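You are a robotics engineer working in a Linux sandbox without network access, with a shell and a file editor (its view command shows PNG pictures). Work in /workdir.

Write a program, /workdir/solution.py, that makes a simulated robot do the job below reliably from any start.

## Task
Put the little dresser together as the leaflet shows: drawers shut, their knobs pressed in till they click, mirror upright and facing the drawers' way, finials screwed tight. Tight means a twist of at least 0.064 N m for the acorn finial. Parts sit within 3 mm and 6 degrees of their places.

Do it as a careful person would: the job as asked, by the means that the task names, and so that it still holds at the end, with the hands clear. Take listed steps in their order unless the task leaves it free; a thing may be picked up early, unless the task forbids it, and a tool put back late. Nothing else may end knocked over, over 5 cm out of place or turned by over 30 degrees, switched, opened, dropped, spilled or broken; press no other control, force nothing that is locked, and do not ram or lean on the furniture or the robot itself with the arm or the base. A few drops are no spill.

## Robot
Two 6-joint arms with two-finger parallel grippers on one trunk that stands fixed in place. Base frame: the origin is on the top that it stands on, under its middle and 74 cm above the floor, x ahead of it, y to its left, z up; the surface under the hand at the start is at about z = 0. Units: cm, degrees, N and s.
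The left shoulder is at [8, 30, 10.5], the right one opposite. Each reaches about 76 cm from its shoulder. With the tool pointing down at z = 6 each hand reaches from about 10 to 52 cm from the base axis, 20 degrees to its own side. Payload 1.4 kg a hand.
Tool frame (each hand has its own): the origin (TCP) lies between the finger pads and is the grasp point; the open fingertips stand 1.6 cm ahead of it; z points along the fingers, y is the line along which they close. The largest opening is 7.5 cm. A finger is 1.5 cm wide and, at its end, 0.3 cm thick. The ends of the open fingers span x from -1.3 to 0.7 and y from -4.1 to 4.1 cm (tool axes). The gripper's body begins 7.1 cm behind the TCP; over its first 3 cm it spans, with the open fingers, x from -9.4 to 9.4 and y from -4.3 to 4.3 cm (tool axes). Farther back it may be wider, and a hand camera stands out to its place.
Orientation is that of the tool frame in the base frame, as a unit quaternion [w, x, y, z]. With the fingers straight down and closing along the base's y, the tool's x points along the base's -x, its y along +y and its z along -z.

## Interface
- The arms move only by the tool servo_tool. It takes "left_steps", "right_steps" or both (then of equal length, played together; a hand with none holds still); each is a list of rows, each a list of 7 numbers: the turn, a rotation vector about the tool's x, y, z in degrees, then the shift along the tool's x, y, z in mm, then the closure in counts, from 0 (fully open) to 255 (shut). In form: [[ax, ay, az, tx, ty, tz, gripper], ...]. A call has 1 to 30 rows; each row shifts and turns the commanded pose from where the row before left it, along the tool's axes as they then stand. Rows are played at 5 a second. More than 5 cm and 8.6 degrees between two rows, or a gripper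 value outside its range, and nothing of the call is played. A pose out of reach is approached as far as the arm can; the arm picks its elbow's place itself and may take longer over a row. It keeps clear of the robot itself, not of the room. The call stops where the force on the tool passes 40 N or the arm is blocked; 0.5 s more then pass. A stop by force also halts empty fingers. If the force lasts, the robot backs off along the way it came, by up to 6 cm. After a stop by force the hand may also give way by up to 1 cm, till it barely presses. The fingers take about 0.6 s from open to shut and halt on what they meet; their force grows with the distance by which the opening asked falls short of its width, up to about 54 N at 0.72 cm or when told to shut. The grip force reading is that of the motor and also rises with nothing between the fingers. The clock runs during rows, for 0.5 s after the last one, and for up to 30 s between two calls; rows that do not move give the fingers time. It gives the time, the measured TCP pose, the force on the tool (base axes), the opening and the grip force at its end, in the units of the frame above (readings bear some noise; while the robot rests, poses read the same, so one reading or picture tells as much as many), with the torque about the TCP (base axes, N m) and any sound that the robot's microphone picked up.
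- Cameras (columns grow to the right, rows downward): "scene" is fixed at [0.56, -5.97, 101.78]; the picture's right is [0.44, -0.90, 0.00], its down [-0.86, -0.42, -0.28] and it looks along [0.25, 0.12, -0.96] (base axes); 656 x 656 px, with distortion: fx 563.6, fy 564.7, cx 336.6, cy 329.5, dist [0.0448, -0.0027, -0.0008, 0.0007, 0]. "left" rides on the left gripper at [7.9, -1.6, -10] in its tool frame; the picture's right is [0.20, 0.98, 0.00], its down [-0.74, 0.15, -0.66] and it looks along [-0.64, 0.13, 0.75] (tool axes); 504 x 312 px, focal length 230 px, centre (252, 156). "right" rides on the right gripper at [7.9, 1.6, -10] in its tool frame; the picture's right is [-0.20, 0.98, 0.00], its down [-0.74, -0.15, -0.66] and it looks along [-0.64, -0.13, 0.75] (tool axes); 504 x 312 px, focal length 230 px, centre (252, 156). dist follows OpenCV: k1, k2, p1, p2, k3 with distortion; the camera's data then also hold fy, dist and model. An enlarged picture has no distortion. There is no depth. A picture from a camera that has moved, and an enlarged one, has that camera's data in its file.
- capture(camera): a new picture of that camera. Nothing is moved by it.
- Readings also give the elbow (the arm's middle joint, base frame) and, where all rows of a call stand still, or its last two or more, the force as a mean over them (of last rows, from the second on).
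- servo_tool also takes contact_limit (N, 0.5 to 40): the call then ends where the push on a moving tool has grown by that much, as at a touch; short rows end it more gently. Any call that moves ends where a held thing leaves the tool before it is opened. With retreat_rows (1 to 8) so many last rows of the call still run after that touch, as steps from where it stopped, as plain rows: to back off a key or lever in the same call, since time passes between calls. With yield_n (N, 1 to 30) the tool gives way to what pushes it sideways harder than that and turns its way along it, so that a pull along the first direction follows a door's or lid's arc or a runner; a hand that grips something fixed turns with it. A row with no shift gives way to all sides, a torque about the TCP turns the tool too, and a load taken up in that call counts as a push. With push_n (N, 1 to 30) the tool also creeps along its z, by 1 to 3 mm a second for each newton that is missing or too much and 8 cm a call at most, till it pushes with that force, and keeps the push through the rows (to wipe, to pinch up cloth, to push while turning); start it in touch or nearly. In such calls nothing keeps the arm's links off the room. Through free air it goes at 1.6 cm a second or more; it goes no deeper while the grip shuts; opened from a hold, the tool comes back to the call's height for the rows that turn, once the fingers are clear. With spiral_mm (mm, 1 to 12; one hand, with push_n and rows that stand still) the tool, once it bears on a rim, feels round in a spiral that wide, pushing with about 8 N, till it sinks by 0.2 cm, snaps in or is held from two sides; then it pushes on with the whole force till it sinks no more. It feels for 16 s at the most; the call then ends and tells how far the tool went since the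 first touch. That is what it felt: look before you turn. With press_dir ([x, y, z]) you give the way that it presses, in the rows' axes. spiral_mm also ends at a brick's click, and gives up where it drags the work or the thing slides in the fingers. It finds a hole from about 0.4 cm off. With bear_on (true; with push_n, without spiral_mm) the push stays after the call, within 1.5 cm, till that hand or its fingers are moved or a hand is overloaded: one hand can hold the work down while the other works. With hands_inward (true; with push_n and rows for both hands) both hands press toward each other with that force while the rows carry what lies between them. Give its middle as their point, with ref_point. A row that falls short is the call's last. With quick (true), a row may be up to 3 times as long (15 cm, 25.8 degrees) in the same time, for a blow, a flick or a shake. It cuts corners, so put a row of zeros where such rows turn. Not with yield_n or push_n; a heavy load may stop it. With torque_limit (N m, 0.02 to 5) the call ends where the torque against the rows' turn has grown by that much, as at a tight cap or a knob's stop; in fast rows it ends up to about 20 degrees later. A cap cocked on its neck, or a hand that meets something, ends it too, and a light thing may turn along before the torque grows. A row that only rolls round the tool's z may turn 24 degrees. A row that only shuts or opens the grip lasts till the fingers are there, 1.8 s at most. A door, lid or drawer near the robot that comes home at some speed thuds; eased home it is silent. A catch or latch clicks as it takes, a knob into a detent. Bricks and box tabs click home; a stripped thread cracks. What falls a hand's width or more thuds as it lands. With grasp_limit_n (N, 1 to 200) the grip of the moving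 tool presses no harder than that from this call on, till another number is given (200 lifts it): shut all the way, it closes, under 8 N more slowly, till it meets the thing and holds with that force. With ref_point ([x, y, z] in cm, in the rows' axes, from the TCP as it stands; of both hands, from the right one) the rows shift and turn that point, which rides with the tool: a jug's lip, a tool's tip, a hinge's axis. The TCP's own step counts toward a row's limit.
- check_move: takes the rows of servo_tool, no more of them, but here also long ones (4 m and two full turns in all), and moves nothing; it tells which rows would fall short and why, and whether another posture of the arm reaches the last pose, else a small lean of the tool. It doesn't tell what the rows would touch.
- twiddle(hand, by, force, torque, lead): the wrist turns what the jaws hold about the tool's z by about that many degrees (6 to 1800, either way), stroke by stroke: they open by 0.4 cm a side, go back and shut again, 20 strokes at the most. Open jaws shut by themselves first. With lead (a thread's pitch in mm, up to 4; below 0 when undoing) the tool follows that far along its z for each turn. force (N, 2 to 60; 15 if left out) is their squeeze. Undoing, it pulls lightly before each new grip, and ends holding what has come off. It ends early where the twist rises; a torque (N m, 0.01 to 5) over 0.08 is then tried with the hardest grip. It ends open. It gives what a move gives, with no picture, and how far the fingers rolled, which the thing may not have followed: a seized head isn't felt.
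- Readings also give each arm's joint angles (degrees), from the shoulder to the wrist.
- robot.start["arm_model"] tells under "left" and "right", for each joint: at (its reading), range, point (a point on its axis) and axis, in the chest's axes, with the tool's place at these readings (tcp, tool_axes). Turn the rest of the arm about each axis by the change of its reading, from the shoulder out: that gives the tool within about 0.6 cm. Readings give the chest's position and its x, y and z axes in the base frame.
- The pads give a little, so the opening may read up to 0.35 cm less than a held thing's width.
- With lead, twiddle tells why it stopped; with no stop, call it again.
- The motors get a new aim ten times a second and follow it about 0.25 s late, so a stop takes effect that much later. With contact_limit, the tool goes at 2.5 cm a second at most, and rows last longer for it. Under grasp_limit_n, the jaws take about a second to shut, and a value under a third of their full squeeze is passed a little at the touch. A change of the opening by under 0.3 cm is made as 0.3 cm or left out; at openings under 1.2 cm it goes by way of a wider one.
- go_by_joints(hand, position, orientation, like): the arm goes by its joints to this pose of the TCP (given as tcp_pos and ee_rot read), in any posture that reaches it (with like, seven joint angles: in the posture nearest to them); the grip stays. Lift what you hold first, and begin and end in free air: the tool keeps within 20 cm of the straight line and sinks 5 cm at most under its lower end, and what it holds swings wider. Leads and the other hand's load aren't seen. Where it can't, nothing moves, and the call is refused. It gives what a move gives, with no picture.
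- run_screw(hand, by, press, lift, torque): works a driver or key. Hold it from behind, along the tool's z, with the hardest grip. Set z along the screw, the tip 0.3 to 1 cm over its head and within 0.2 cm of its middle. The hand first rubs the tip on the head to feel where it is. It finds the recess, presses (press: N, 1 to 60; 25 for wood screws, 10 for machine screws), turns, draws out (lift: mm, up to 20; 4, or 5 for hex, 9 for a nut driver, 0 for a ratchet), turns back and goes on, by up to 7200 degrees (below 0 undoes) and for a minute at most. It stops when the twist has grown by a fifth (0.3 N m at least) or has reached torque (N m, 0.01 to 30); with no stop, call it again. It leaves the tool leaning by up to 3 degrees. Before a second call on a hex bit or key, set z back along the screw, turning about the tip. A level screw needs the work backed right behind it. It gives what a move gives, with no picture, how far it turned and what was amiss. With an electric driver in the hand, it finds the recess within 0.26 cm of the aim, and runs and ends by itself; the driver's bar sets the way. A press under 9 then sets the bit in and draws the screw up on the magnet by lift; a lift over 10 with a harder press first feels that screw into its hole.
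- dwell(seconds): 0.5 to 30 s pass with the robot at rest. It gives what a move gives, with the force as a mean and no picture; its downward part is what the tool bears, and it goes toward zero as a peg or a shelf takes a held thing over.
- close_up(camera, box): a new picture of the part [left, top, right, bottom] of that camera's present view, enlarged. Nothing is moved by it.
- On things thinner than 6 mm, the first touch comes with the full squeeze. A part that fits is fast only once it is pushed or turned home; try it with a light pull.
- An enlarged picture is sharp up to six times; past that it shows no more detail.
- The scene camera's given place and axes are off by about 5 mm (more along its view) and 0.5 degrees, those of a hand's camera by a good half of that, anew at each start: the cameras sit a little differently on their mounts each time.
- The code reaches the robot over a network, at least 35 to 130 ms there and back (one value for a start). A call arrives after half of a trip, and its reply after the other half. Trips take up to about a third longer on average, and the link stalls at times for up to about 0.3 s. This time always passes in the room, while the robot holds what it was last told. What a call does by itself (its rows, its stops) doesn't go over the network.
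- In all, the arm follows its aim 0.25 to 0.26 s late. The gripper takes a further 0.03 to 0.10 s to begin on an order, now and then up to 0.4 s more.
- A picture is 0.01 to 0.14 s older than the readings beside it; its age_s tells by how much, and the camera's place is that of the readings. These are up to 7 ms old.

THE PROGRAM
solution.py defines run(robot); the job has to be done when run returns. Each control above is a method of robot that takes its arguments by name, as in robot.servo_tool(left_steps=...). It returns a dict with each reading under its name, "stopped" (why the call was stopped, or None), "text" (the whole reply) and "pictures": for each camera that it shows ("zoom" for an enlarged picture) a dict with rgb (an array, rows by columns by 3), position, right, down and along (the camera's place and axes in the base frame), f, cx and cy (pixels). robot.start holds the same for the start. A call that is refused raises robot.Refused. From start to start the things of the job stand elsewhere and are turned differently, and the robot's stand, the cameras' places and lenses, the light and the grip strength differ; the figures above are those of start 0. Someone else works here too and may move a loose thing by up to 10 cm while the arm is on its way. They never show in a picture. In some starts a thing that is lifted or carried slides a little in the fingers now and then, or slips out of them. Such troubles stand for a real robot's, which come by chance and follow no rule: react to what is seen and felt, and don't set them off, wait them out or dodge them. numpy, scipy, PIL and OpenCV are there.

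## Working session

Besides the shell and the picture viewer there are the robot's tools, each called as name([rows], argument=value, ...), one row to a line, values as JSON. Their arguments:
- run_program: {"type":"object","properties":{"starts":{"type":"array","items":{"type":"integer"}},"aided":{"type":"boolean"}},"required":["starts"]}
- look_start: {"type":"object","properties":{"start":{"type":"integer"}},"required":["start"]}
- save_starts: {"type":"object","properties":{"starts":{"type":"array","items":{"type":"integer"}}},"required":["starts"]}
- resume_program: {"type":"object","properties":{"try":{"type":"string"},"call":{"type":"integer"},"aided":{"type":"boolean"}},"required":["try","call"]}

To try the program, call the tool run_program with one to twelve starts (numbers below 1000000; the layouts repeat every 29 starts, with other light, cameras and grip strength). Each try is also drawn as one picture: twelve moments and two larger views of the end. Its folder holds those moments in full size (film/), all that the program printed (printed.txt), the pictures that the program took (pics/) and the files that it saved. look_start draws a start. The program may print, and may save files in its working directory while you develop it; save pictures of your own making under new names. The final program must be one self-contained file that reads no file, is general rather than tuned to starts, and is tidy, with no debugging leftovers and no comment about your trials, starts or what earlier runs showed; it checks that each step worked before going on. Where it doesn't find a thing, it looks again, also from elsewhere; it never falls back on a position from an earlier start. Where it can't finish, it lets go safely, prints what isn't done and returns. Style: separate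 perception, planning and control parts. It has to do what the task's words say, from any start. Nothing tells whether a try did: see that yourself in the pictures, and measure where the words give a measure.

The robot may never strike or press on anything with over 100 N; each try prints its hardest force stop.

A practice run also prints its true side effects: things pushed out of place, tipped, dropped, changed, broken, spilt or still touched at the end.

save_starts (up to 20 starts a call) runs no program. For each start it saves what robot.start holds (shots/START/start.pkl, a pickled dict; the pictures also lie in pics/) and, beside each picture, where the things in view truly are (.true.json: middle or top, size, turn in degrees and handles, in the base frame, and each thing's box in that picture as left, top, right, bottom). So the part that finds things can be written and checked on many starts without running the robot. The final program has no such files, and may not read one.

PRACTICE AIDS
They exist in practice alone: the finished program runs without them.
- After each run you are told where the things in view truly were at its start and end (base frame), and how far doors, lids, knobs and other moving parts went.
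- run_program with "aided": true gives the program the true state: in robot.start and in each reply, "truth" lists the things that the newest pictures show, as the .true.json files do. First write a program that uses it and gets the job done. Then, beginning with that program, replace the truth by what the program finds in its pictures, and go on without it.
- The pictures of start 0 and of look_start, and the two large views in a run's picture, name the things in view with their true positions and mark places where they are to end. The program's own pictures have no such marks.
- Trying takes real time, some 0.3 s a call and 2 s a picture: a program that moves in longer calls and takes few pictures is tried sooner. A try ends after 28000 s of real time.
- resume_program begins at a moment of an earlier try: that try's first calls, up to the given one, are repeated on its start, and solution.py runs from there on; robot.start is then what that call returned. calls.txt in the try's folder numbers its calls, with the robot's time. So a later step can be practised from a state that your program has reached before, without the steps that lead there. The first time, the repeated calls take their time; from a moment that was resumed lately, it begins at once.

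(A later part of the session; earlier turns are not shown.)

```bash
cd /workdir; cat dev/lg.sh; cat dev/harness.py; cat dev/build.py; du -sh runs/* | sort -h | tail -5; df -h . | tail -1; nproc
```

```text
#!/bin/bash
# lg.sh RUN FROMCALL TOCALL [grep -v pattern]
awk -v a=$2 -v b=$3 '/^\[/{n=substr($1,2)+0; if(n>=a&&n<=b)print}' /workdir/runs/$1/log.txt | grep -v "${4:-zzzz}" | sed 's/  */ /g; s/\[ /[/g; s/ \]/]/g' | cut -c1-${5:-190}


# ---------------------------------------------------------------- development harness
import json, sys, pickle, io, base64, time, traceback, zlib
np.set_printoptions(precision=2, suppress=True, linewidth=200)
KINDS = {k.name: k for k in (BOARD, CHEST, DRAWER, KNOB, RAIL, POST, MIRROR, FINIAL)}
DEV = dict(calls=0, pics=0, t=0.0, n=0, log=open('log.txt', 'w') if 'OFFLINE' not in globals() else None, cpu=time.process_time())
CLASSES = {c.__name__: c for c in list(globals().values()) if isinstance(c, type) and c.__module__ == Job.__module__}

def log(*a, show=False):
    s = '[%d %.0fs] ' % (DEV['calls'], DEV['t']) + ' '.join(str(x) for x in a)
    if DEV['log']: DEV['log'].write(s + '\n'); DEV['log'].flush()
    if show or DEV.get('verbose'): print(s)

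def dumps(obj, job):
    ids = {id(job.link.robot): ('robot',), id(job.bench.start): ('start',)}
    for n, k in KINDS.items(): ids[id(k)] = ('kind', n); ids[id(k.shape)] = ('shape', n)
    for n, c in CLASSES.items(): ids[id(c)] = ('class', n)
    for h in job.link.hands: ids[id(h.node.shape)] = ('fingers', h.gap)
    class P(pickle.Pickler):
        def persistent_id(self, o): return ids.get(id(o))
    f = io.BytesIO(); P(f).dump(obj); return f.getvalue()

def loads(data, robot, start):
    class U(pickle.Unpickler):
        def persistent_load(self, p):
            return {'robot': lambda: robot, 'start': lambda: start, 'kind': lambda: KINDS[p[1]], 'shape': lambda: KINDS[p[1]].shape,
                    'class': lambda: CLASSES[p[1]], 'fingers': lambda: finger_shape(p[1])}[p[0]]()
    return U(io.BytesIO(data)).load()

View.__getstate__ = lambda self: {k: v for k, v in self.__dict__.items() if k not in ('rgb', 'looks')}
View.__copy__ = lambda self: (lambda v: (v.__dict__.update(self.__dict__), v)[1])(View.__new__(View))
def around(cls, name):
    def deco(f):
        old = getattr(cls, name); setattr(cls, name, lambda self, *a, **k: f(old, self, *a, **k))
    return deco

@around(View, '__init__')
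def _(old, self, picture, *a, **k):
    old(self, picture, *a, **k); self.meta = {k: v for k, v in picture.items() if k != 'rgb'}

@around(Link, 'call')
def _(old, self, name, **k):
    r = old(self, name, **k); DEV['calls'] += 1; DEV['t'] = r.get('t', DEV['t'])
    if name in ('capture', 'close_up'):
        DEV['pics'] += 1; key = k['camera'] if name == 'capture' else 'zoom'
        r['pictures'][key]['file'] = '%03d_%s' % (DEV['calls'], key)
        cv2.imwrite('p%s.png' % r['pictures'][key]['file'], np.ascontiguousarray(r['pictures'][key]['rgb'][..., ::-1]), [cv2.IMWRITE_PNG_COMPRESSION, 1])
    else:
        DEV['reply'] = r
        extra = [l for l in str(r.get('text', '')).split('\n') if not l.startswith(('left_', 'right_', 't:', 'chest '))]
        extra = [l for l in extra if l.strip() and 'joints allow a turn' not in l and 'stops so far' not in l]
        if extra or r.get('stopped'): log('REPLY', extra, r.get('stopped'), [a for a in r if not a.startswith(('left', 'right', 'chest')) and a not in ('t', 'text', 'stopped', 'pictures')])
    if r.get('truth'):
        if DEV['log']:
            with open('truth.txt', 'a') as f: f.write(json.dumps([DEV['calls'], DEV['t'], [[t['name'], t['centre'], t.get('yaw'), t.get('tilt')] for t in r['truth']]]) + '\n')
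        DEV['truth'] = r['truth']; now = [(t['centre'], t['tilt']) for t in r['truth'] if 'arched' in t['name']]
        if now and now != DEV.get('mirror') and now[0][0][2] > 18.3 and now[0][0][2] < 19: log('TRUE mirror', now)
        DEV['mirror'] = now or DEV.get('mirror')
    return r

@around(Fit, 'evidence')
def _(old, self, *a, **k):
    DEV['fit'] = self; return old(self, *a, **k)

@around(Bench, 'measure')
def _(old, self, views, subjects=(), *a):
    job = DEV['job']
    if DEV['log'] and DEV.get('dump', True):
        DEV['n'] += 1; open('m%04d.pkl' % DEV['calls'], 'wb').write(dumps((job, views, list(subjects)), job))
    before = [n.pose for n in list(subjects) + [h.node for h in self.link.hands]]; t = time.process_time()
    r = old(self, views, subjects, *a); fit = DEV['fit']
    log('  measure', len(views), ' '.join('%s ev %.2f/%d mv %.2f/%.1f' % (p.name, *fit.evidence(p), *distance(b, p.pose)) + ('' if p in r else ' ABSENT') for p, b in zip(subjects, before)),
        'hands', ' '.join('%.2f/%.1f' % distance(b, h.pose) for b, h in zip(before[-2:], self.link.hands)), 'cpu %.1f' % (time.process_time() - t))
    return r

@around(Hand, 'aims')
def _(old, self, postures):
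    slack = self.kinematics.slack(np.atleast_2d(postures))
    if slack.min() < 2.5: log('  near limit', self.side, np.atleast_2d(postures)[slack.argmin()].round(1))
    return old(self, postures)

@around(Hand, 'aim_anew')
def _(old, self, command):
    b = self.push
    try: old(self, command)
    finally: log('  AIM ANEW', self.side, b, '->', self.push)

@around(Hand, 'glide')
def _(old, self, *tools, **k):
    q = self.posture; old(self, *tools, **k); goal = self.kinematics.solve(tools[-1])
    log('  glide', self.side, 'want', goal - q, 'left', goal - self.posture, 'err', tools[-1][:3, 3] - self.pose[:3, 3])

@around(Hand, 'press')
def _(old, self, tool, force, point, *a, **k):
    local = apply(inverse(self.pose), point); old(self, tool, force, point, *a, **k)
    log('  press', self.side, force.round(1), a, 'moved', apply(self.pose, local) - point, 'turned', np.degrees(rotvec(self.pose @ inverse(tool))).round(1))

@around(Hand, 'set_gap')
def _(old, self, gap, force=None):
    old(self, gap, force); log('  gap', self.side, gap, force, '->', self.gap, DEV['reply'].get(self.side + '_grasp_force'))

@around(Worker, 'travel')
def _(old, self, hand, goal, *a, **k):
    t = time.process_time(); old(self, hand, goal, *a, **k)
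    log(' travel', hand.side, 'to', hand.pose[:3, 3], 'q', goal.round(0), 'left', goal - hand.posture, 'cpu %.1f' % (time.process_time() - t))

@around(Worker, 'take')
def _(old, self, part, choice, *a, **k):
    tool = choice.start @ choice.grip.tool
    log('take', part.name, choice.hand.side, 'z', tool[:3, 2], 'x', tool[:3, 0], 'depth', apply(inverse(choice.grip.tool), choice.grip.point)[2].round(2), 'score %.2f' % choice.score)
    return old(self, part, choice, *a, **k)

@around(Worker, 'check')
def _(old, self, seat, *a, **k):
    try: return old(self, seat, *a, **k)
    finally: log(' check', seat.part.name, 'in %.2f tip %.2f' % (seat.depth - seat.short(), seat.depth - seat.short(seat.tip)), 'aside', seat.base.pose[:3, :3].T @ seat.aside(), 'turn', np.degrees(difference(seat.pose(), seat.part.pose)[3:]).round(1))

def run(robot):
    if globals().get('RESUME'):
        job, first, DEV['t'], start = loads(zlib.decompress(base64.b64decode(RESUME)), robot, None)
        job.bench.start = {k: dict(v, rgb=np.zeros(v['shape'], np.uint8)) for k, v in start.items()}
        DEV['calls'] = RESUME_CALL
    else:
        job, first = Job(robot), 0
    DEV['job'] = job
    job.__dict__.setdefault('dropped', []); job.__dict__.setdefault('shutting', {}); job.__dict__.setdefault('seat', None); job.__dict__.setdefault('clicked', []); job.__dict__.setdefault('pressed', [])
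    job.planner.__dict__.setdefault('failures', [])
    if globals().get('FIRST'): first = [n.replace(' ', '') for n, _ in job.steps()].index(FIRST)
    start = {k: dict({a: b for a, b in v.items() if a != 'rgb'}, shape=v['rgb'].shape) for k, v in job.bench.start.items()}
    for k, v in job.bench.start.items(): v['file'] = '000_' + k
    wall = time.time()
    for index, (name, step) in list(enumerate(job.steps()))[first:]:
        if DEV['log']: open('state_%s_%d.pkl' % (name.replace(' ', ''), DEV['calls']), 'wb').write(dumps((job, index, DEV['t'], start), job))
        log('==', name)
        try: job.attempt(name, step) if hasattr(job, 'attempt') else step()
        except Exception as e:
            log('FAILED', name, repr(e), show=True); log(traceback.format_exc(), show=not isinstance(e, Trouble)); break
        if name.replace(' ', '') == globals().get('LAST'):
            if DEV['log']: open('state_end_%d.pkl' % DEV['calls'], 'wb').write(dumps((job, index + 1, DEV['t'], start), job))
            break
    log('end pics', DEV['pics'], 'cpu %.0f' % (time.process_time() - DEV['cpu']), 'wall %.0f' % (time.time() - wall), show=True)

@around(Bench, 'orient')
def _(old, self, part, views):
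    b = part.pose; r = old(self, part, views); log(' orient', part.name, '%.2f' % r, part.middle, part.pose[:3, 2], 'was', b[:3, 2]); return r

@around(Bench, 'find')
def _(old, self, part, views, *a, **k):
    t = time.process_time(); r = old(self, part, views, *a, **k); log(' find', part.name, r, part.middle, 'cpu %.1f' % (time.process_time() - t)); return r

def print(*a, _print=print, **k):
    s = ' '.join(str(x) for x in a)
    if sys.exc_info()[1] is not None and not s.startswith('['):
        tb = traceback.extract_tb(sys.exc_info()[2])
        log('TROUBLE', s, '<', ' '.join(f.name for f in tb if f.name not in ('_', '<lambda>', 'attempt')))
        if not isinstance(sys.exc_info()[1], Trouble): log(traceback.format_exc())
        s = '[%d] %s' % (DEV['calls'], s[:110])
    _print(s, **k)

@around(Bench, 'missing')
def _(old, self, parts):
    shares, ev = [], Fit.evidence
    def spy(fit, node=None, *a):
        r = ev(fit, node, *a)
        if len(fit.free) == 1 and fit.free[0] in parts and node is None: shares.append('%s %.2f/%d' % (fit.free[0].name[:3], *r))
        return r
    Fit.evidence = spy; t = time.process_time()
    try: r = old(self, parts)
    finally: Fit.evidence = ev
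    log(' review', ' '.join(shares), 'MISSING' if r else '', [p.name for p in r], 'cpu %.1f' % (time.process_time() - t)); return r

@around(Worker, 'stroke')
def _(old, self, hand, finial, swing, squeeze):
    r = old(self, hand, finial, swing, squeeze); log(' stroke', len(swing), squeeze, r and round(r, 3), 'short %.2f' % (finial.local[2, 3] - 14.45)); return r

@around(Job, 'mirror_lean')
def _(old, self):
    r = old(self); log(' lean %.1f' % r, [(t['centre'], t['tilt']) for t in DEV.get('truth') or [] if 'arched' in t['name']]); return r
import sys,glob,base64,zlib,re
# usage: build.py final | [last=STEP] [resume=runs/X/state_name_call.pkl] [extra.py ...]
t=''.join(open(f).read() for f in sorted(glob.glob('/workdir/src/*.py')))
if 'final' not in sys.argv:
    t+=open('/workdir/dev/harness.py').read()
    for a in sys.argv[1:]:
        if a.startswith('last='): t+='\nLAST=%r\n'%a[5:]
        elif a.startswith('first='): t+='\nFIRST=%r\n'%a[6:]
        elif a.startswith('resume='):
            f=glob.glob(a[7:]+'*')[0]; c=int(re.findall(r'(\d+)\.pkl',f)[0]); print(f,'call',c)
            t+='\nRESUME=%r\nRESUME_CALL=%d\n'%(base64.b64encode(zlib.compress(open(f,'rb').read())).decode(),c)
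        else: t+='\n'+open(a).read()
open('/workdir/solution.py','w').write(t.rstrip('\n')+'\n'); compile(t,'solution.py','exec')
372M	runs/050_start27
376M	runs/055_start209
403M	runs/055_start204
448M	runs/055_start228
492M	runs/055_start208
/dev/vda        252G  8.9G   73G  11% /
2
```

```bash
cd /workdir; for d in runs/0[0-4]* runs/05[0-4]*; do rm -f $d/p*.png $d/m*.pkl $d/state_*.pkl; done; du -sh runs; for r in runs/055_start*; do echo $r $(grep " lean" $r/log.txt | sed 's/ \[\]//' | awk '{print $4}' | tr '\n' ' ') $(tail -1 $r/log.txt); done; dev/lg.sh 055_start207 600 700 'glide\|gap\|travel' 170
```

```text
4.3G	runs
runs/055_start203 -10.2 -11.3 -8.0 -8.0 0.7 [1110 2070s] end pics 391 cpu 145 wall 3545
runs/055_start204 -9.4 -9.4 -5.4 -5.4 -6.0 -6.0 -4.8 -4.8 -0.0 [1368 2464s] end pics 503 cpu 207 wall 4282
runs/055_start205 -12.7 -12.6 -3.6 -3.6 0.2 [1083 2074s] end pics 382 cpu 137 wall 3808
runs/055_start207 -9.2 -9.0 -3.3 -3.3 -0.1 [1207 2206s] end pics 428 cpu 129 wall 3902
runs/055_start208 -9.5 -10.0 -7.4 -7.4 -6.3 -6.3 -2.5 [1568 2781s] end pics 637 cpu 263 wall 4711
runs/055_start209 -10.8 -10.8 -1.6 [1304 2476s] end pics 490 cpu 272 wall 4072
runs/055_start217 -9.2 -9.4 0.1 [1093 2132s] end pics 403 cpu 214 wall 3604
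runs/055_start223 -9.4 -9.0 -0.7 [1014 1847s] end pics 359 cpu 124 wall 3361
runs/055_start226 -10.2 -9.9 -0.6 [1078 1949s] end pics 392 cpu 132 wall 3466
runs/055_start228 [1236 2658s] end pics 518 cpu 289 wall 3607
runs/055_start229 -9.9 -9.6 -1.7 [1031 1984s] end pics 365 cpu 136 wall 3431
runs/055_start230 -10.2 -11.3 -0.7 [1245 2263s] end pics 472 cpu 186 wall 4074
[600 902s] press right [0. -0. -0.6] () moved [0.09 -0.09 -0.05] turned [-0. 0.2 -0.1]
[601 904s] press right [-0. -0.4 -0.6] () moved [-0.14 -0.23 -0.38] turned [-0.5 0.6 -0.1]
[602 908s] press right [-0. -0.3 -1.5] (0.2, 14) moved [-0.07 -0.14 -0.17] turned [-0.8 0.7 -0.4]
[603 912s] press right [-0. -0.3 -1.5] (0.1, 14) moved [-0. -0.09 0.27] turned [-0.1 0.3 -0.5]
[605 912s] measure 2 mirror ev 0.72/640 mv 0.13/0.2 post ev 0.71/344 mv 0.01/0.2 post ev 0.79/152 mv 0.03/0.2 chest ev 0.00/0 mv 0.01/0.0 ABSENT hands 0.01/0.0 0.10/0.2 c
[605 912s] check mirror in 0.50 tip 0.47 aside [0.52 -0.09 -0.] turn [-0.2 -0.2 -0.6]
[612 920s] measure 2 mirror ev 0.68/640 mv 0.06/0.1 post ev 0.73/306 mv 0.11/0.5 post ev 0.76/194 mv 0.14/1.1 chest ev 0.00/0 mv 0.11/0.2 ABSENT hands 0.01/0.0 0.04/0.1 c
[612 920s] check mirror in -1.41 tip -1.04 aside [0.01 -0.01 -0.] turn [0.6 2.7 0.]
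[616 923s] measure 2 mirror ev 0.70/640 mv 0.08/0.1 post ev 0.71/293 mv 0.03/0.1 post ev 0.77/190 mv 0.03/0.2 chest ev 0.00/0 mv 0.03/0.0 ABSENT hands 0.00/0.0 0.07/0.1 c
[616 923s] check mirror in -1.02 tip -0.67 aside [-0.04 0.01 -0.] turn [0.3 2.6 0.2]
[618 929s] press right [0. -0. -0.6] () moved [-0.12 0. -0.24] turned [-0.4 0.4 0.2]
[619 932s] press right [-0. -0.7 -0.6] () moved [0.04 -0.24 -0.1] turned [-0.6 0.6 -0.1]
[620 935s] press right [-0. -0.5 -1.5] (0.2, 14) moved [-0.13 -0.27 -0.49] turned [-1.3 1. -0.5]
[621 939s] press right [-0. -0.5 -1.5] (0.1, 14) moved [0.06 -0.02 0.06] turned [-0.9 0.7 -0.7]
[623 939s] measure 2 mirror ev 0.72/640 mv 0.19/0.2 post ev 0.70/393 mv 0.15/0.9 post ev 0.77/159 mv 0.19/1.3 chest ev 0.00/0 mv 0.13/0.5 ABSENT hands 0.01/0.0 0.17/0.2 c
[623 939s] check mirror in 1.22 tip 1.08 aside [0.51 0.24 -0.] turn [-0.7 -1. -0.5]
[629 947s] measure 2 mirror ev 0.68/640 mv 0.12/0.2 post ev 0.73/300 mv 0.02/0.6 post ev 0.79/184 mv 0.08/0.2 chest ev 0.00/0 mv 0.04/0.2 ABSENT hands 0.00/0.0 0.10/0.2 c
[629 947s] check mirror in -0.94 tip -0.62 aside [-0.12 -0.08 -0.] turn [-0.1 2.3 0.]
[631 952s] press right [0. -0. -0.6] () moved [-0.14 0.04 -0.29] turned [-0.1 0.2 0.1]
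[632 955s] press right [-0. -0.6 -0.6] () moved [0.09 -0.12 -0.05] turned [-0.2 0.2 -0.1]
[633 959s] press right [-0. -0.4 -1.5] (0.2, 14) moved [-0.21 -0.32 -0.5] turned [-0.8 0.9 -0.3]
[634 963s] press right [-0. -0.4 -1.5] (0.1, 14) moved [0.06 -0.18 0.07] turned [-0.3 0.4 -0.6]
[636 963s] measure 2 mirror ev 0.72/640 mv 0.16/0.2 post ev 0.69/390 mv 0.03/0.5 post ev 0.77/159 mv 0.02/0.2 chest ev 0.00/0 mv 0.01/0.0 ABSENT hands 0.01/0.0 0.14/0.2 c
[636 963s] check mirror in 1.00 tip 0.96 aside [0.55 0.11 -0.] turn [-0.3 -0.3 -0.8]
[641 969s] measure 2 mirror ev 0.67/640 mv 0.08/0.2 post ev 0.73/295 mv 0.09/1.0 post ev 0.75/182 mv 0.14/0.9 chest ev 0.00/0 mv 0.09/0.4 ABSENT hands 0.01/0.0 0.07/0.1 c
[641 969s] check mirror in -0.88 tip -0.55 aside [-0.1 -0.12 -0.] turn [-0.1 2.4 -0.3]
[645 972s] measure 2 mirror ev 0.68/640 mv 0.10/0.1 post ev 0.72/289 mv 0.06/0.3 post ev 0.75/191 mv 0.06/0.3 chest ev 0.00/0 mv 0.06/0.1 ABSENT hands 0.00/0.0 0.07/0.1 c
[645 972s] check mirror in -1.02 tip -0.65 aside [-0.09 -0.07 -0.] turn [0.2 2.7 0.2]
[647 977s] press right [0. -0. -0.6] () moved [0.02 -0.09 -0.33] turned [-0.2 0.1 -0.1]
[648 980s] press right [-0. -0.4 -0.6] () moved [0.01 -0.05 0.07] turned [-0.1 0.1 -0.1]
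[649 984s] press right [-0. -0.3 -1.5] (0.2, 14) moved [-0.17 -0.33 -0.75] turned [-1. 1. -0.4]
[650 988s] press right [-0. -0.3 -1.5] (0.1, 14) moved [-0.06 -0.11 0.17] turned [-0.7 0.7 -0.7]
[652 988s] measure 2 mirror ev 0.72/640 mv 0.21/0.2 post ev 0.69/392 mv 0.17/0.8 post ev 0.79/159 mv 0.23/1.0 chest ev 0.00/0 mv 0.17/0.4 ABSENT hands 0.07/0.1 0.18/0.2 c
[652 988s] check mirror in 1.15 tip 1.04 aside [0.5 0.16 -0.] turn [-0.6 -0.8 -0.5]
[657 994s] measure 2 mirror ev 0.68/640 mv 0.14/0.2 post ev 0.73/196 mv 0.14/0.8 post ev 0.77/190 mv 0.20/1.3 chest ev 0.00/0 mv 0.15/0.3 ABSENT hands 0.00/0.0 0.12/0.2 c
[657 994s] check mirror in -0.88 tip -0.54 aside [-0.09 -0.22 -0.] turn [-0.1 2.5 -0.1]
[660 996s] measure 2 mirror ev 0.68/640 mv 0.09/0.2 post ev 0.74/290 mv 0.03/0.5 post ev 0.76/188 mv 0.02/0.2 chest ev 0.00/0 mv 0.02/0.1 ABSENT hands 0.01/0.0 0.07/0.1 c
[660 996s] check mirror in -0.97 tip -0.57 aside [-0.07 -0.03 -0.] turn [0.1 2.9 0.2]
[662 1001s] press right [0. -0. -0.6] () moved [-0.07 -0.13 -0.32] turned [-0.3 0.4 -0.1]
[663 1004s] press right [-0. -0.7 -0.6] () moved [0.08 -0.13 0.02] turned [-0.3 0.3 -0.2]
[664 1008s] press right [-0. -0.5 -1.5] (0.2, 14) moved [-0.28 -0.23 -0.55] turned [-1.3 1. -0.5]
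[665 1011s] press right [-0. -0.5 -1.5] (0.1, 14) moved [0.21 -0.13 0.13] turned [-0.8 0.7 -0.7]
[667 1011s] measure 2 mirror ev 0.73/640 mv 0.21/0.2 post ev 0.70/399 mv 0.13/1.3 post ev 0.77/162 mv 0.22/1.2 chest ev 0.00/0 mv 0.14/0.5 ABSENT hands 0.01/0.0 0.18/0.3 
[667 1011s] check mirror in 1.18 tip 1.06 aside [0.46 0.34 -0.] turn [-0.6 -0.9 -0.4]
[669 1016s] TROUBLE mirror: the mirror would not go in < put_mirror hook_in
[675 1018s] measure 4 mirror ev 0.71/1280 mv 0.18/0.4 post ev 0.70/613 mv 0.02/0.5 post ev 0.76/298 mv 0.02/0.4 chest ev 0.00/0 mv 0.00/0.0 ABSENT hands 0.04/0.1 0.13/0.2
[675 1018s] check mirror in -0.77 tip -0.81 aside [0.36 0.49 -0.] turn [-0. -0.3 -0.1]
[681 1018s] measure 4 hands 0.00/0.0 0.00/0.0 cpu 0.1
[681 1018s] review che 0.78/138 fin 0.84/43 fin 0.00/0 [] cpu 0.5
[681 1018s] near limit right [45.4 6.7 -69.5 -30.5 42.4 15.1]
[688 1034s] measure 4 mirror ev 0.72/1280 mv 0.21/0.6 post ev 0.67/222 mv 0.02/0.4 post ev 0.77/226 mv 0.03/0.4 chest ev 0.00/0 mv 0.00/0.0 ABSENT hands 0.00/0.0 0.16/0.3
[688 1034s] check mirror in -0.62 tip -0.63 aside [-0.01 -3.09 -0.] turn [0.3 -0.1 -0.1]
[693 1040s] measure 2 mirror ev 0.73/640 mv 0.21/0.5 post ev 0.71/189 mv 0.04/0.3 post ev 0.77/133 mv 0.05/0.3 chest ev 0.00/0 mv 0.03/0.1 ABSENT hands 0.00/0.0 0.16/0.2 
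[693 1040s] check mirror in -0.45 tip -0.53 aside [0.18 -1.56 -0.] turn [-0.3 -0.5 -0.5]
[698 1044s] measure 2 mirror ev 0.70/640 mv 0.12/0.3 post ev 0.71/185 mv 0.04/0.4 post ev 0.76/142 mv 0.04/0.2 chest ev 0.00/0 mv 0.04/0.1 ABSENT hands 0.00/0.0 0.08/0.1 
[698 1044s] check mirror in -0.91 tip -0.90 aside [0.13 -1.65 -0.] turn [0.1 0.1 -0.4]
```

```bash
cd /workdir; dev/lg.sh 055_start207 520 800 'glide\|gap\|travel\|measure\|press' 150; sed -n '/^class Seat/,$p' src/25_kit.py
```

```text
[522 783s] check mirror in -1.01 tip -0.98 aside [-0.1 -1.59 -0.] turn [0. 0.2 0.]
[525 786s] check mirror in -1.20 tip -1.16 aside [0.07 -0.05 -0.] turn [0.5 0.3 0.3]
[529 786s] check mirror in -1.20 tip -1.16 aside [0.04 -0.04 -0.] turn [0.6 0.3 0.4]
[534 792s] check mirror in -0.78 tip -0.45 aside [-0.04 0.1 -0.] turn [-0.1 2.4 0.1]
[541 808s] check mirror in 0.60 tip 0.59 aside [0.5 0.29 -0.] turn [0.2 -0.1 -0.6]
[546 814s] check mirror in -0.96 tip -0.64 aside [-0.1 -0.05 -0.] turn [0.1 2.3 0.1]
[553 830s] check mirror in 0.66 tip 0.69 aside [0.54 0.07 -0.] turn [-0.1 0.2 -0.7]
[560 838s] check mirror in -1.02 tip -0.65 aside [0.01 -0.18 -0.] turn [0.2 2.6 -0.1]
[565 842s] check mirror in -1.31 tip -0.92 aside [-0.15 -0. -0.] turn [0.3 2.9 0.4]
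[570 847s] check mirror in -1.11 tip -0.75 aside [-0.12 0.06 -0.] turn [0.1 2.7 -0.1]
[577 863s] check mirror in 1.72 tip 1.58 aside [0.49 0.25 -0.] turn [-1. -1.1 -0.3]
[584 872s] check mirror in -0.84 tip -0.50 aside [-0.08 0.01 -0.] turn [-0.1 2.5 -0.5]
[591 888s] check mirror in 1.04 tip 0.99 aside [0.55 0.08 -0.] turn [-0.6 -0.4 -0.3]
[598 896s] check mirror in -0.92 tip -0.57 aside [-0.1 -0.06 -0.] turn [0.1 2.6 0.]
[605 912s] check mirror in 0.50 tip 0.47 aside [0.52 -0.09 -0.] turn [-0.2 -0.2 -0.6]
[612 920s] check mirror in -1.41 tip -1.04 aside [0.01 -0.01 -0.] turn [0.6 2.7 0.]
[616 923s] check mirror in -1.02 tip -0.67 aside [-0.04 0.01 -0.] turn [0.3 2.6 0.2]
[623 939s] check mirror in 1.22 tip 1.08 aside [0.51 0.24 -0.] turn [-0.7 -1. -0.5]
[629 947s] check mirror in -0.94 tip -0.62 aside [-0.12 -0.08 -0.] turn [-0.1 2.3 0.]
[636 963s] check mirror in 1.00 tip 0.96 aside [0.55 0.11 -0.] turn [-0.3 -0.3 -0.8]
[641 969s] check mirror in -0.88 tip -0.55 aside [-0.1 -0.12 -0.] turn [-0.1 2.4 -0.3]
[645 972s] check mirror in -1.02 tip -0.65 aside [-0.09 -0.07 -0.] turn [0.2 2.7 0.2]
[652 988s] check mirror in 1.15 tip 1.04 aside [0.5 0.16 -0.] turn [-0.6 -0.8 -0.5]
[657 994s] check mirror in -0.88 tip -0.54 aside [-0.09 -0.22 -0.] turn [-0.1 2.5 -0.1]
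[660 996s] check mirror in -0.97 tip -0.57 aside [-0.07 -0.03 -0.] turn [0.1 2.9 0.2]
[667 1011s] check mirror in 1.18 tip 1.06 aside [0.46 0.34 -0.] turn [-0.6 -0.9 -0.4]
[669 1016s] TROUBLE mirror: the mirror would not go in < put_mirror hook_in
[675 1018s] check mirror in -0.77 tip -0.81 aside [0.36 0.49 -0.] turn [-0. -0.3 -0.1]
[681 1018s] review che 0.78/138 fin 0.84/43 fin 0.00/0 [] cpu 0.5
[681 1018s] near limit right [45.4 6.7 -69.5 -30.5 42.4 15.1]
[688 1034s] check mirror in -0.62 tip -0.63 aside [-0.01 -3.09 -0.] turn [0.3 -0.1 -0.1]
[693 1040s] check mirror in -0.45 tip -0.53 aside [0.18 -1.56 -0.] turn [-0.3 -0.5 -0.5]
[698 1044s] check mirror in -0.91 tip -0.90 aside [0.13 -1.65 -0.] turn [0.1 0.1 -0.4]
[701 1048s] check mirror in -0.95 tip -0.96 aside [-0.19 -0.23 -0.] turn [0.1 -0. 0.5]
[705 1048s] check mirror in -0.95 tip -0.95 aside [-0.19 -0.23 -0.] turn [0.2 0. 0.6]
[709 1054s] check mirror in -0.84 tip -0.46 aside [-0.23 0.01 -0.] turn [-0.1 2.8 -0.1]
[716 1069s] check mirror in 1.34 tip 1.23 aside [0.42 0.21 -0.] turn [-0.6 -0.8 -0.4]
[721 1074s] check mirror in 1.13 tip 1.10 aside [0.21 -0. -0.] turn [-0.1 -0.2 -0.1]
[726 1078s] check mirror in 0.95 tip 0.96 aside [0.07 -0.07 -0.] turn [0.1 0. 0.1]
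[730 1086s] check mirror in 2.61 tip 2.68 aside [-0.05 0.08 -0.] turn [0.4 0.5 0.6]
[733 1090s] check mirror in 2.75 tip 2.74 aside [0.03 0.04 -0.] turn [-0.2 -0.1 0.2]
[740 1096s] == finial 1
[744 1108s] orient finial 0.89 [16.35 -20.83 1.84] [-0.85 0.52 0.04] was [-0.85 0.52 0.06]
[744 1108s] take finial right z [-0.1 0.06 -0.99] x [0.85 -0.51 -0.12] depth 1.25 score 5.93
[745 1112s] near limit right [38.2 -50.9 23.7 -1.3 13.3 96.9]
[752 1127s] review che 0.82/127 fin 0.89/71 fin 0.00/0 [] cpu 0.5
[766 1147s] near limit right [51.1 -37.1 33.9 -2.3 5.7 94.4]
[774 1165s] check finial in -2.44 tip -2.44 aside [-0.45 -0.9 -0.] turn [0.3 -1. 1.3]
[779 1171s] check finial in 0.01 tip 0.01 aside [-0.27 -0.31 -0.] turn [0.3 0.2 0.6]
[784 1176s] check finial in -0.79 tip -0.79 aside [-0.03 0.04 -0.] turn [0.5 -0.4 -0.1]
[789 1181s] check finial in -0.24 tip -0.24 aside [0.04 0.01 -0.] turn [-0.5 0.4 -0.3]
[794 1191s] check finial in 0.42 tip 0.42 aside [-0.01 0. -0.] turn [-0.4 0.1 0.2]
[800 1209s] near limit left [-45.3 8. -24. -3.3 48.8 64.6]
class Seat:
    """Where a part belongs on another one.

    It goes in along an axis, first touches at the point mouth (both in its own frame) and then has depth to go.
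    Once in by catch, it has surely found the opening. In place, it has some play (cm, degrees) about that point.
    It is offered with a lean (a rotation vector in degrees) and shifted by an offset. Where the half sizes of its end
    are given as corner, the lean makes a corner lead, which is set inside the opening by that offset."""

    def __init__(self, part, base, local, axis, mouth, depth, catch, play, lean=(0, 0, 0), offset=(0, 0, 0), corner=(0, 0, 0)):
        self.part, self.base, self.local, self.depth, self.catch, self.play = part, base, local, depth, catch, play
        self.axis, self.mouth, self.lean, self.offset, self.corner = (np.array(v, float) for v in (axis, mouth, lean, offset, corner))
        self.cornered, self.until = self.corner.any(), 0.0

    @property
    def inward(self):
        """Signs that lead from the leading corner to the middle of the part's end."""
        return np.sign(np.cross(self.lean, self.axis)) if self.cornered else np.ones(3)

    @property
    def tip(self):
        return self.mouth - self.inward * self.corner

    def pose(self, short=0.0, offset=0.0, lean=0.0):
        """The part's pose when it still has so far to go, with shares of its offset and its lean."""
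        leaning = self.lean * lean
        return (self.base.pose @ self.local @ pose(offset * self.inward * self.offset - short * self.axis)
                @ turn_about(self.tip, leaning, norm(leaning)))

    def stages(self, hover, until, before=0.0):
        """The part's poses as it comes, from so far before its line if at all, to hover short of the seat, and goes in."""
        coming = [pose(-before * self.base.pose[:3, 1]) @ self.pose(hover)] if before else []
        return coming + [self.pose(hover), self.pose(until)]

    def tool(self, *stage):
        """The pose of the tool that holds the part at such a stage."""
        return self.pose(*stage) @ inverse(self.part.local)

    @property
    def way_in(self):
        return self.pose()[:3, :3] @ self.axis

    @property
    def entry(self):
        return apply(self.pose(self.depth), self.mouth)

    def landmarks(self, room=0.0):
        """Points round the part's leading end, just before it enters."""
        corners = self.part.shape.corners
        leading = corners[np.abs((corners - self.mouth) @ self.axis) < 0.3]
        leading = np.array(list(itertools.product(*zip(leading.min(0) - room, leading.max(0) + room))))
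        return apply(self.pose(self.depth + 0.5), leading)

    def short(self, point=None):
        """How far the part, or a point of it, still has to go."""
        point = self.mouth if point is None else point
        return float((apply(self.pose(), point) - apply(self.part.pose, point)) @ self.way_in)

    @property
    def caught(self):
        """Whether the part is so far in that it has surely found its opening."""
        return self.short() < self.depth - self.catch and norm(self.aside()) < 0.5

    def aside(self):
        """How far the part's leading end lies beside its line, as a vector."""
        return apply(self.part.pose, self.mouth) - apply(self.pose(self.short()), self.mouth)
```

```bash
cd /workdir; dev/lg.sh 055_start209 600 850 'glide\|gap\|travel\|measure\|press' 150; cat src/20_shapes.py | sed -n 40,103p; sed -n 1,75p src/25_kit.py
```

```text
[602 998s] check mirror in -0.91 tip -0.56 aside [-0.19 0.02 0.] turn [0.1 2.6 0.2]
[609 1014s] check mirror in 0.17 tip 0.18 aside [0.56 0.09 0.] turn [0.3 0.1 -0.8]
[615 1021s] check mirror in -1.08 tip -0.68 aside [-0.12 -0.26 0.] turn [-0.3 2.9 0.3]
[620 1025s] check mirror in -1.17 tip -0.81 aside [-0.05 0.02 0.] turn [0.5 2.6 0.2]
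[627 1041s] check mirror in 1.43 tip 1.27 aside [0.51 0.29 0.] turn [-1.1 -1.1 -0.6]
[634 1053s] check mirror in -0.61 tip -0.29 aside [-0.02 -0.11 0.] turn [-0.3 2.3 -0.1]
[639 1057s] check mirror in -0.74 tip -0.40 aside [-0.15 0.07 0.] turn [-0.1 2.4 -0.1]
[646 1073s] check mirror in 1.12 tip 0.98 aside [0.51 0.19 0.] turn [-0.6 -1. -0.5]
[653 1083s] check mirror in -1.24 tip -0.80 aside [-0.27 -0.12 0.] turn [0.4 3.2 0.5]
[656 1084s] check mirror in -1.13 tip -0.78 aside [-0.05 -0.06 0.] turn [0.5 2.6 -0.1]
[663 1100s] check mirror in 1.17 tip 1.04 aside [0.51 0.19 0.] turn [-1. -0.9 -0.7]
[670 1111s] check mirror in -1.24 tip -0.87 aside [-0.03 -0.24 0.] turn [0.2 2.7 -0.2]
[675 1115s] check mirror in -1.28 tip -0.88 aside [-0.23 0.13 0.] turn [0.5 2.9 0.1]
[678 1116s] check mirror in -0.82 tip -0.50 aside [-0.16 0.07 0.] turn [0. 2.3 -0.5]
[685 1133s] check mirror in 1.36 tip 1.24 aside [0.52 0.32 0.] turn [-1.1 -0.8 -0.]
[692 1144s] check mirror in -0.68 tip -0.39 aside [-0.01 0.15 0.] turn [0.1 2.1 -0.1]
[696 1147s] check mirror in -0.85 tip -0.50 aside [-0.07 -0.01 0.] turn [-0.1 2.5 0.]
[703 1163s] check mirror in 1.18 tip 1.04 aside [0.53 0.09 0.] turn [-0.9 -1. -0.7]
[710 1173s] check mirror in -0.72 tip -0.40 aside [-0.18 -0.19 0.] turn [0. 2.3 -0.4]
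[715 1178s] check mirror in -1.32 tip -0.94 aside [-0.12 -0.16 0.] turn [-0.1 2.7 0.5]
[719 1181s] check mirror in -0.88 tip -0.51 aside [-0.14 0.04 0.] turn [0. 2.7 0.2]
[726 1197s] check mirror in 1.56 tip 1.40 aside [0.53 0.2 -0.] turn [-1.4 -1.2 -0.6]
[731 1207s] check mirror in -0.96 tip -0.61 aside [-0.05 -0.01 -0.] turn [0.2 2.5 -0.1]
[738 1222s] check mirror in 1.11 tip 1.02 aside [0.56 0.3 0.] turn [-0.8 -0.6 -0.4]
[744 1232s] check mirror in -0.92 tip -0.54 aside [0. 0.08 0.] turn [0.4 2.8 -0.3]
[751 1247s] check mirror in 1.07 tip 0.94 aside [0.56 0.11 0.] turn [-0.9 -0.9 -0.7]
[753 1252s] TROUBLE mirror: the mirror would not go in < put_mirror hook_in
[759 1254s] check mirror in -0.80 tip -0.85 aside [0.43 0.31 0.] turn [-0.6 -0.3 -1.]
[765 1254s] review che 0.78/288 fin 0.00/0 fin 0.84/47 [] cpu 0.6
[773 1268s] check mirror in -0.92 tip -0.89 aside [0.21 -2.74 -0.] turn [0.3 0.2 -0.6]
[778 1274s] check mirror in -0.39 tip -0.47 aside [0.04 -1.78 -0.] turn [-0.8 -0.6 0.7]
[783 1278s] check mirror in -1.28 tip -1.23 aside [0.07 -1.62 -0.] turn [1. 0.3 -0.4]
[786 1282s] check mirror in -0.95 tip -0.96 aside [-0.12 -0.13 -0.] turn [-0.1 -0.1 0.5]
[790 1282s] check mirror in -0.96 tip -0.97 aside [-0.15 -0.11 -0.] turn [-0. -0.1 0.6]
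[795 1288s] check mirror in -1.03 tip -0.70 aside [-0.08 0.06 -0.] turn [0.5 2.4 0.]
[802 1305s] check mirror in 1.49 tip 1.38 aside [0.49 0.22 -0.] turn [-1.3 -0.8 -0.3]
[807 1314s] check mirror in -0.84 tip -0.59 aside [-0.02 0.1 -0.] turn [0.1 1.9 -0.7]
[814 1330s] check mirror in 1.37 tip 1.28 aside [0.45 0.1 -0.] turn [-1.4 -0.6 -0.4]
[819 1334s] check mirror in 1.14 tip 1.12 aside [0.03 0.02 -0.] turn [-0.2 -0.1 -0.]
[823 1343s] check mirror in 2.68 tip 2.67 aside [-0.07 0.02 -0.] turn [0.3 -0.1 0.1]
[830 1349s] == finial 1
[830 1349s] near limit right [42. -44.1 17.4 -1.9 8.4 62.6]
[834 1358s] orient finial 0.49 [13.4 -23. 1.23] [-0.3 0.95 -0.03] was [-0.4 0.92 -0.06]
[837 1361s] orient finial 0.48 [13.35 -22.93 1.22] [-0.28 0.96 -0.01] was [-0.36 0.93 0.01]
[840 1368s] orient finial 0.75 [13.42 -23. 1.21] [-0.35 0.94 0.01] was [-0.36 0.93 0.03]
def post_shape():
    pieces = box(span(0.6), span(0.6), (0, 2.03), WOOD)
    for heights in ((2.03, 4.12), (10.25, 14.45)):
        pieces += box(span(0.784), span(0.784), heights, TEAL)
    pieces += lathe([(0.78, 4.12), (0.48, 4.63), (0.77, 5.42), (0.81, 5.73), (0.7, 7.09), (0.51, 9.3), (0.71, 9.64),
                     (0.53, 9.99), (0.58, 10.25)], TEAL, sides=12, smooth=True)
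    pieces += lathe([(0.3, 14.45), (0.3, 15.37), (0.2, 15.5)], STEEL, sides=12)
    pieces += box((0.79, 1.8), span(0.66), (11.36, 11.7), BRASS)
    for side in (-1, 1):
        cheek = np.array([(0.32, 11.7), (0.66, 11.7), (0.75, 12.85), (0.55, 12.85), (0.32, 12.45)]) * (side, 1)
        pieces += prism(cheek, 0, 0.79, 1.8, BRASS)
    return Shape(pieces)


def mirror_shape():
    def arch(inset):
        angles = np.linspace(0, np.pi, 15)
        top = np.c_[(6.7 - inset) * np.cos(angles), 10.15 + (14.4 - 10.15 - inset) * np.sin(angles)]
        return np.vstack([[(6.7 - inset, inset)], top, [(inset - 6.7, inset)]])

    outer, inner = arch(0), arch(1.18)
    pieces = prism(outer, 1, 0.19, 0.6, WOOD) + prism(inner, 1, -0.03, 0.19, GLASS)
    for i in range(len(outer)):
        pieces += prism([outer[i - 1], outer[i], inner[i], inner[i - 1]], 1, -0.58, 0.19, CREAM)
    for side in (-1, 1):
        pieces += lathe([(0.26, 6.7), (0.26, 7.9)], BRASS, shift(0, -0.04, 7.78) @ turn(EY, 90 * side), 12)
    return Shape(pieces)


def mirror_boxes():
    """Steps that follow the mirror's arch, and its pins."""
    angles = np.linspace(0, np.pi / 2, 11)
    halves, tops = 6.7 * np.cos(angles[:-1] + 0.04), 10.15 + 4.25 * np.sin(angles[1:] - 0.04)
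    steps = [((-half, -0.58, low), (half, 0.6, high)) for half, low, high in zip(halves, np.r_[0, tops], tops)]
    return steps + [((-7.9, -0.3, 7.52), (7.9, 0.22, 8.04))]


def finial_shape():
    profile = [(0.92, 0), (0.91, 0.19), (0.69, 0.59), (0.93, 1.22), (1.21, 1.6), (1.21, 2.37), (0.82, 3.0), (0.21, 3.4)]
    return Shape(lathe(profile, CREAM, sides=24, smooth=True) + lathe([(0.34, -4e-3), (0.34, 0)], DARK, sides=12))


def board_shape():
    pieces = box(span(36.0), span(15.0), (0, 0.6), CORK) + box((14.95, 27.0), (-11.5, -7.5), (0.6, 2.38), WOOD)
    for side in (-1, 1):
        pieces += box(span(5.0, 23.5), (-2.5 + side * 0.51, -2.5 + side * 1.48), (0.6, 1.38), WOOD)
        pieces += box(span(5.0, 23.5), (5.5 + side * 0.67, 5.5 + side * 1.66), (0.6, 2.77), WOOD)
    for y in (0, 8):
        pieces += box(span(1.3, -31.5), span(1.6, y - 8.4), (0.6, 1.39), WOOD)
        for side in (-1, 1):
            pieces += box((side * 0.7 - 31.5, side * 0.95 - 31.5), span(1.52, y - 8.4), (1.39, 1.61), WOOD)
    return Shape(pieces)


def finger_shape(gap):
    """Both fingers and the gripper's body, in the tool's frame."""
    pieces = []
    for side in (-1, 1):
        rings = [[(front, side * (gap / 2 + inner), z), (front, side * (gap / 2 + outer), z),
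                  (back, side * (gap / 2 + outer), z), (back, side * (gap / 2 + inner), z)]
                 for z, front, back, inner, outer in ((1.65, 0.5, -0.71, 0.02, 0.31), (-0.94, 0.58, -2.82, 0.06, 0.68),
                                                      (-5.73, 0.54, -6.72, 0.38, 2.69))]
        pieces += [Solid(rings[0], rings[1], DARK), Solid(rings[1], rings[2], DARK)]
    return Shape(pieces + box((-9.4, 0.7), span(4.6), (-8.0, -4.9), UNKNOWN))


class Kind:
    """One sort of part.

    Holds are (point, closing axis, width, cost) in its frame; a turned part can be spun about its z to suit them.
    Rough holds are good only for moving it. Attitudes are the poses in which it may lie, with its middle over the origin of a level top."""

    def __init__(self, name, shape, colour, holds=(), attitudes=(), turned=False, boxes=None, rough=(),
                 depths=(0.3, 0.7, 1.0, 1.25)):
        self.name, self.shape, self.colour, self.turned = name, shape, colour, turned
        self.boxes = shape.boxes if boxes is None else np.array(boxes, float)
        lattice = np.vstack([np.stack(np.meshgrid(*(np.linspace(a, b, int((b - a) / 1.5) + 2) for a, b in zip(*corners))),
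                                      -1).reshape(-1, 3) for corners in self.boxes])
        if turned:
            lattice = shape.corners
        lattice = lattice[np.unique(np.round(lattice / 0.5), axis=0, return_index=True)[1]]
        self.beads = np.c_[lattice, np.zeros(len(lattice))]
        self.attitudes = [self.lying(attitude) for attitude in attitudes]
        self.head = np.array(holds[0][0], float) if turned else shape.middle
        self.grips, self.rough_grips = ([Grip(np.array(point, float), sign * unit(axis), angle, depth, width, cost)
                                         for point, axis, width, cost in some for sign in (1, -1)[:2 - (turned and not axis[2])]
                                         for angle in range(0, 360, step) for depth in depths]
                                        for some, step in ((holds, 5), (rough, 10)))

    def headings(self, step):
        """Its attitudes, turned about the vertical in steps of some degrees."""
        return [turn(EZ, yaw) @ attitude for attitude in self.attitudes
                for yaw in ([0] if self.turned and abs(attitude[2, 2]) > 0.99 else range(0, 360, step))]

    def lying(self, attitude):
        middle = apply(attitude, self.shape.middle)
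        return shift(-middle[0], -middle[1], -apply(attitude, np.vstack([self.beads[:, :3], self.shape.corners]))[:, 2].min()) @ attitude


class Grip:
    """A pose of the tool in a part's frame. The hold's point lies between the pads, by depth ahead of the TCP."""

    def __init__(self, point, axis, angle, depth, width, cost):
        self.point, self.axis, self.width, self.cost = point, axis, width, cost + 0.5 * depth
        ahead = unit(axis * axis[2] - EZ + 1e-6 * EX * axis[2])
        self.tool = pose(point, np.c_[np.cross(axis, ahead), axis, ahead]) @ turn(EY, angle) @ shift(0.3 - 0.3 * depth, 0, -depth)


UPRIGHT = np.eye(4)
BOARD = Kind('board', board_shape(), CORK)
CHEST = Kind('chest', chest_shape(), TEAL, [((x, 2.07, 8.35), axis, 2.96, 0) for x in (-8.8, 8.8) for axis in (EX, EY)],
             [UPRIGHT], boxes=[*chest_shape().boxes, ((-10.5, -5.0, 0), (10.5, 5.0, 1.22))])
DRAWER = Kind('drawer', drawer_shape(), FELT, [((0, -0.25, 0.7), EY, 1.5, 0)], [turn(EX, -1.6)])
KNOB = Kind('knob', knob_shape(), BRASS, [((0, 0, -1.5), EY, 2.0, 0)], [turn(EX, 90)], turned=True, depths=(1.42,))
RAIL = Kind('rail', rail_shape(), CREAM, [((0, 0, 2.6), EY, 0.8, 0)], [UPRIGHT, turn(EX, 90)],
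            rough=[((x, 0, 2.2), EY, 0.8, 0.3 * abs(x)) for x in (-5, -2.8, 2.8, 5)])
POST = Kind('post', post_shape(), TEAL, [((0, 0, 11.6), EY, 1.58, 0), ((0, 0, 13.6), EY, 1.58, 0.35), ((0, 0, 13.7), EX, 1.58, 0.5)],
            [turn(EX, 90), turn(EX, -90), turn(EY, -90)])
MIRROR = Kind('mirror', mirror_shape(), CREAM, [((x, 0, 13.6 - 0.05 * x * x), EY, 1.18, 0.15 * abs(x)) for x in (0, -1.5, 1.5, -2.5, 2.5, -3.5, 3.5)],
              [turn(EX, 90), turn(EX, -90)], boxes=mirror_boxes())
FINIAL = Kind('finial', finial_shape(), CREAM, [((0, 0, 2.0), EY, 2.4, 0)], [turn(EX, 90), turn(EX, 122), UPRIGHT], turned=True,
              rough=[((0, 0, 2.0), (0, 0.84, 0.54), 2.55, 1.0), ((0, 0, 1.7), EZ, 3.4, 1.5)])

BOARD_TOP, CHEST_TOP, MIRROR_PINS = 0.6, 7.4, (0, -0.04, 7.78)

# How the kit is laid out in the holders of its board, with the play that each holder leaves (cm, degrees).
KIT = [(DRAWER, shift(-20.5, y, 2.82) @ turn(EX, -1.6) @ shift(y=-4.3), (0.3, 0.3, 0.02), (0.2, 0.1, 1.5)) for y in (-7.1, 6.4)]
KIT += [(KNOB, shift(-31.5, y, 2.39) @ turn(EX, -90), (0.1, 0.02, 0.2), (1.0, 3.0, 0)) for y in (1.0, -7.0)]
KIT += [(RAIL, shift(23.5, -2.5, BOARD_TOP), (0.2, 0.08, 0.02), (3.0, 0.1, 0.7))]
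KIT += [(POST, flat(x, -9.5, BOARD_TOP, yaw), (0.1, 0.1, 0.03), (4.0, 4.0, 3.0)) for x, yaw in ((17.5, 0), (24.5, 180))]
KIT += [(MIRROR, shift(23.5, 5.5, BOARD_TOP), (0.2, 0.08, 0.02), (2.0, 0.1, 0.7))]


class Seat:
    """Where a part belongs on another one.

    It goes in along an axis, first touches at the point mouth (both in its own frame) and then has depth to go.
    Once in by catch, it has surely found the opening. In place, it has some play (cm, degrees) about that point.
    It is offered with a lean (a rotation vector in degrees) and shifted by an offset. Where the half sizes of its end
```

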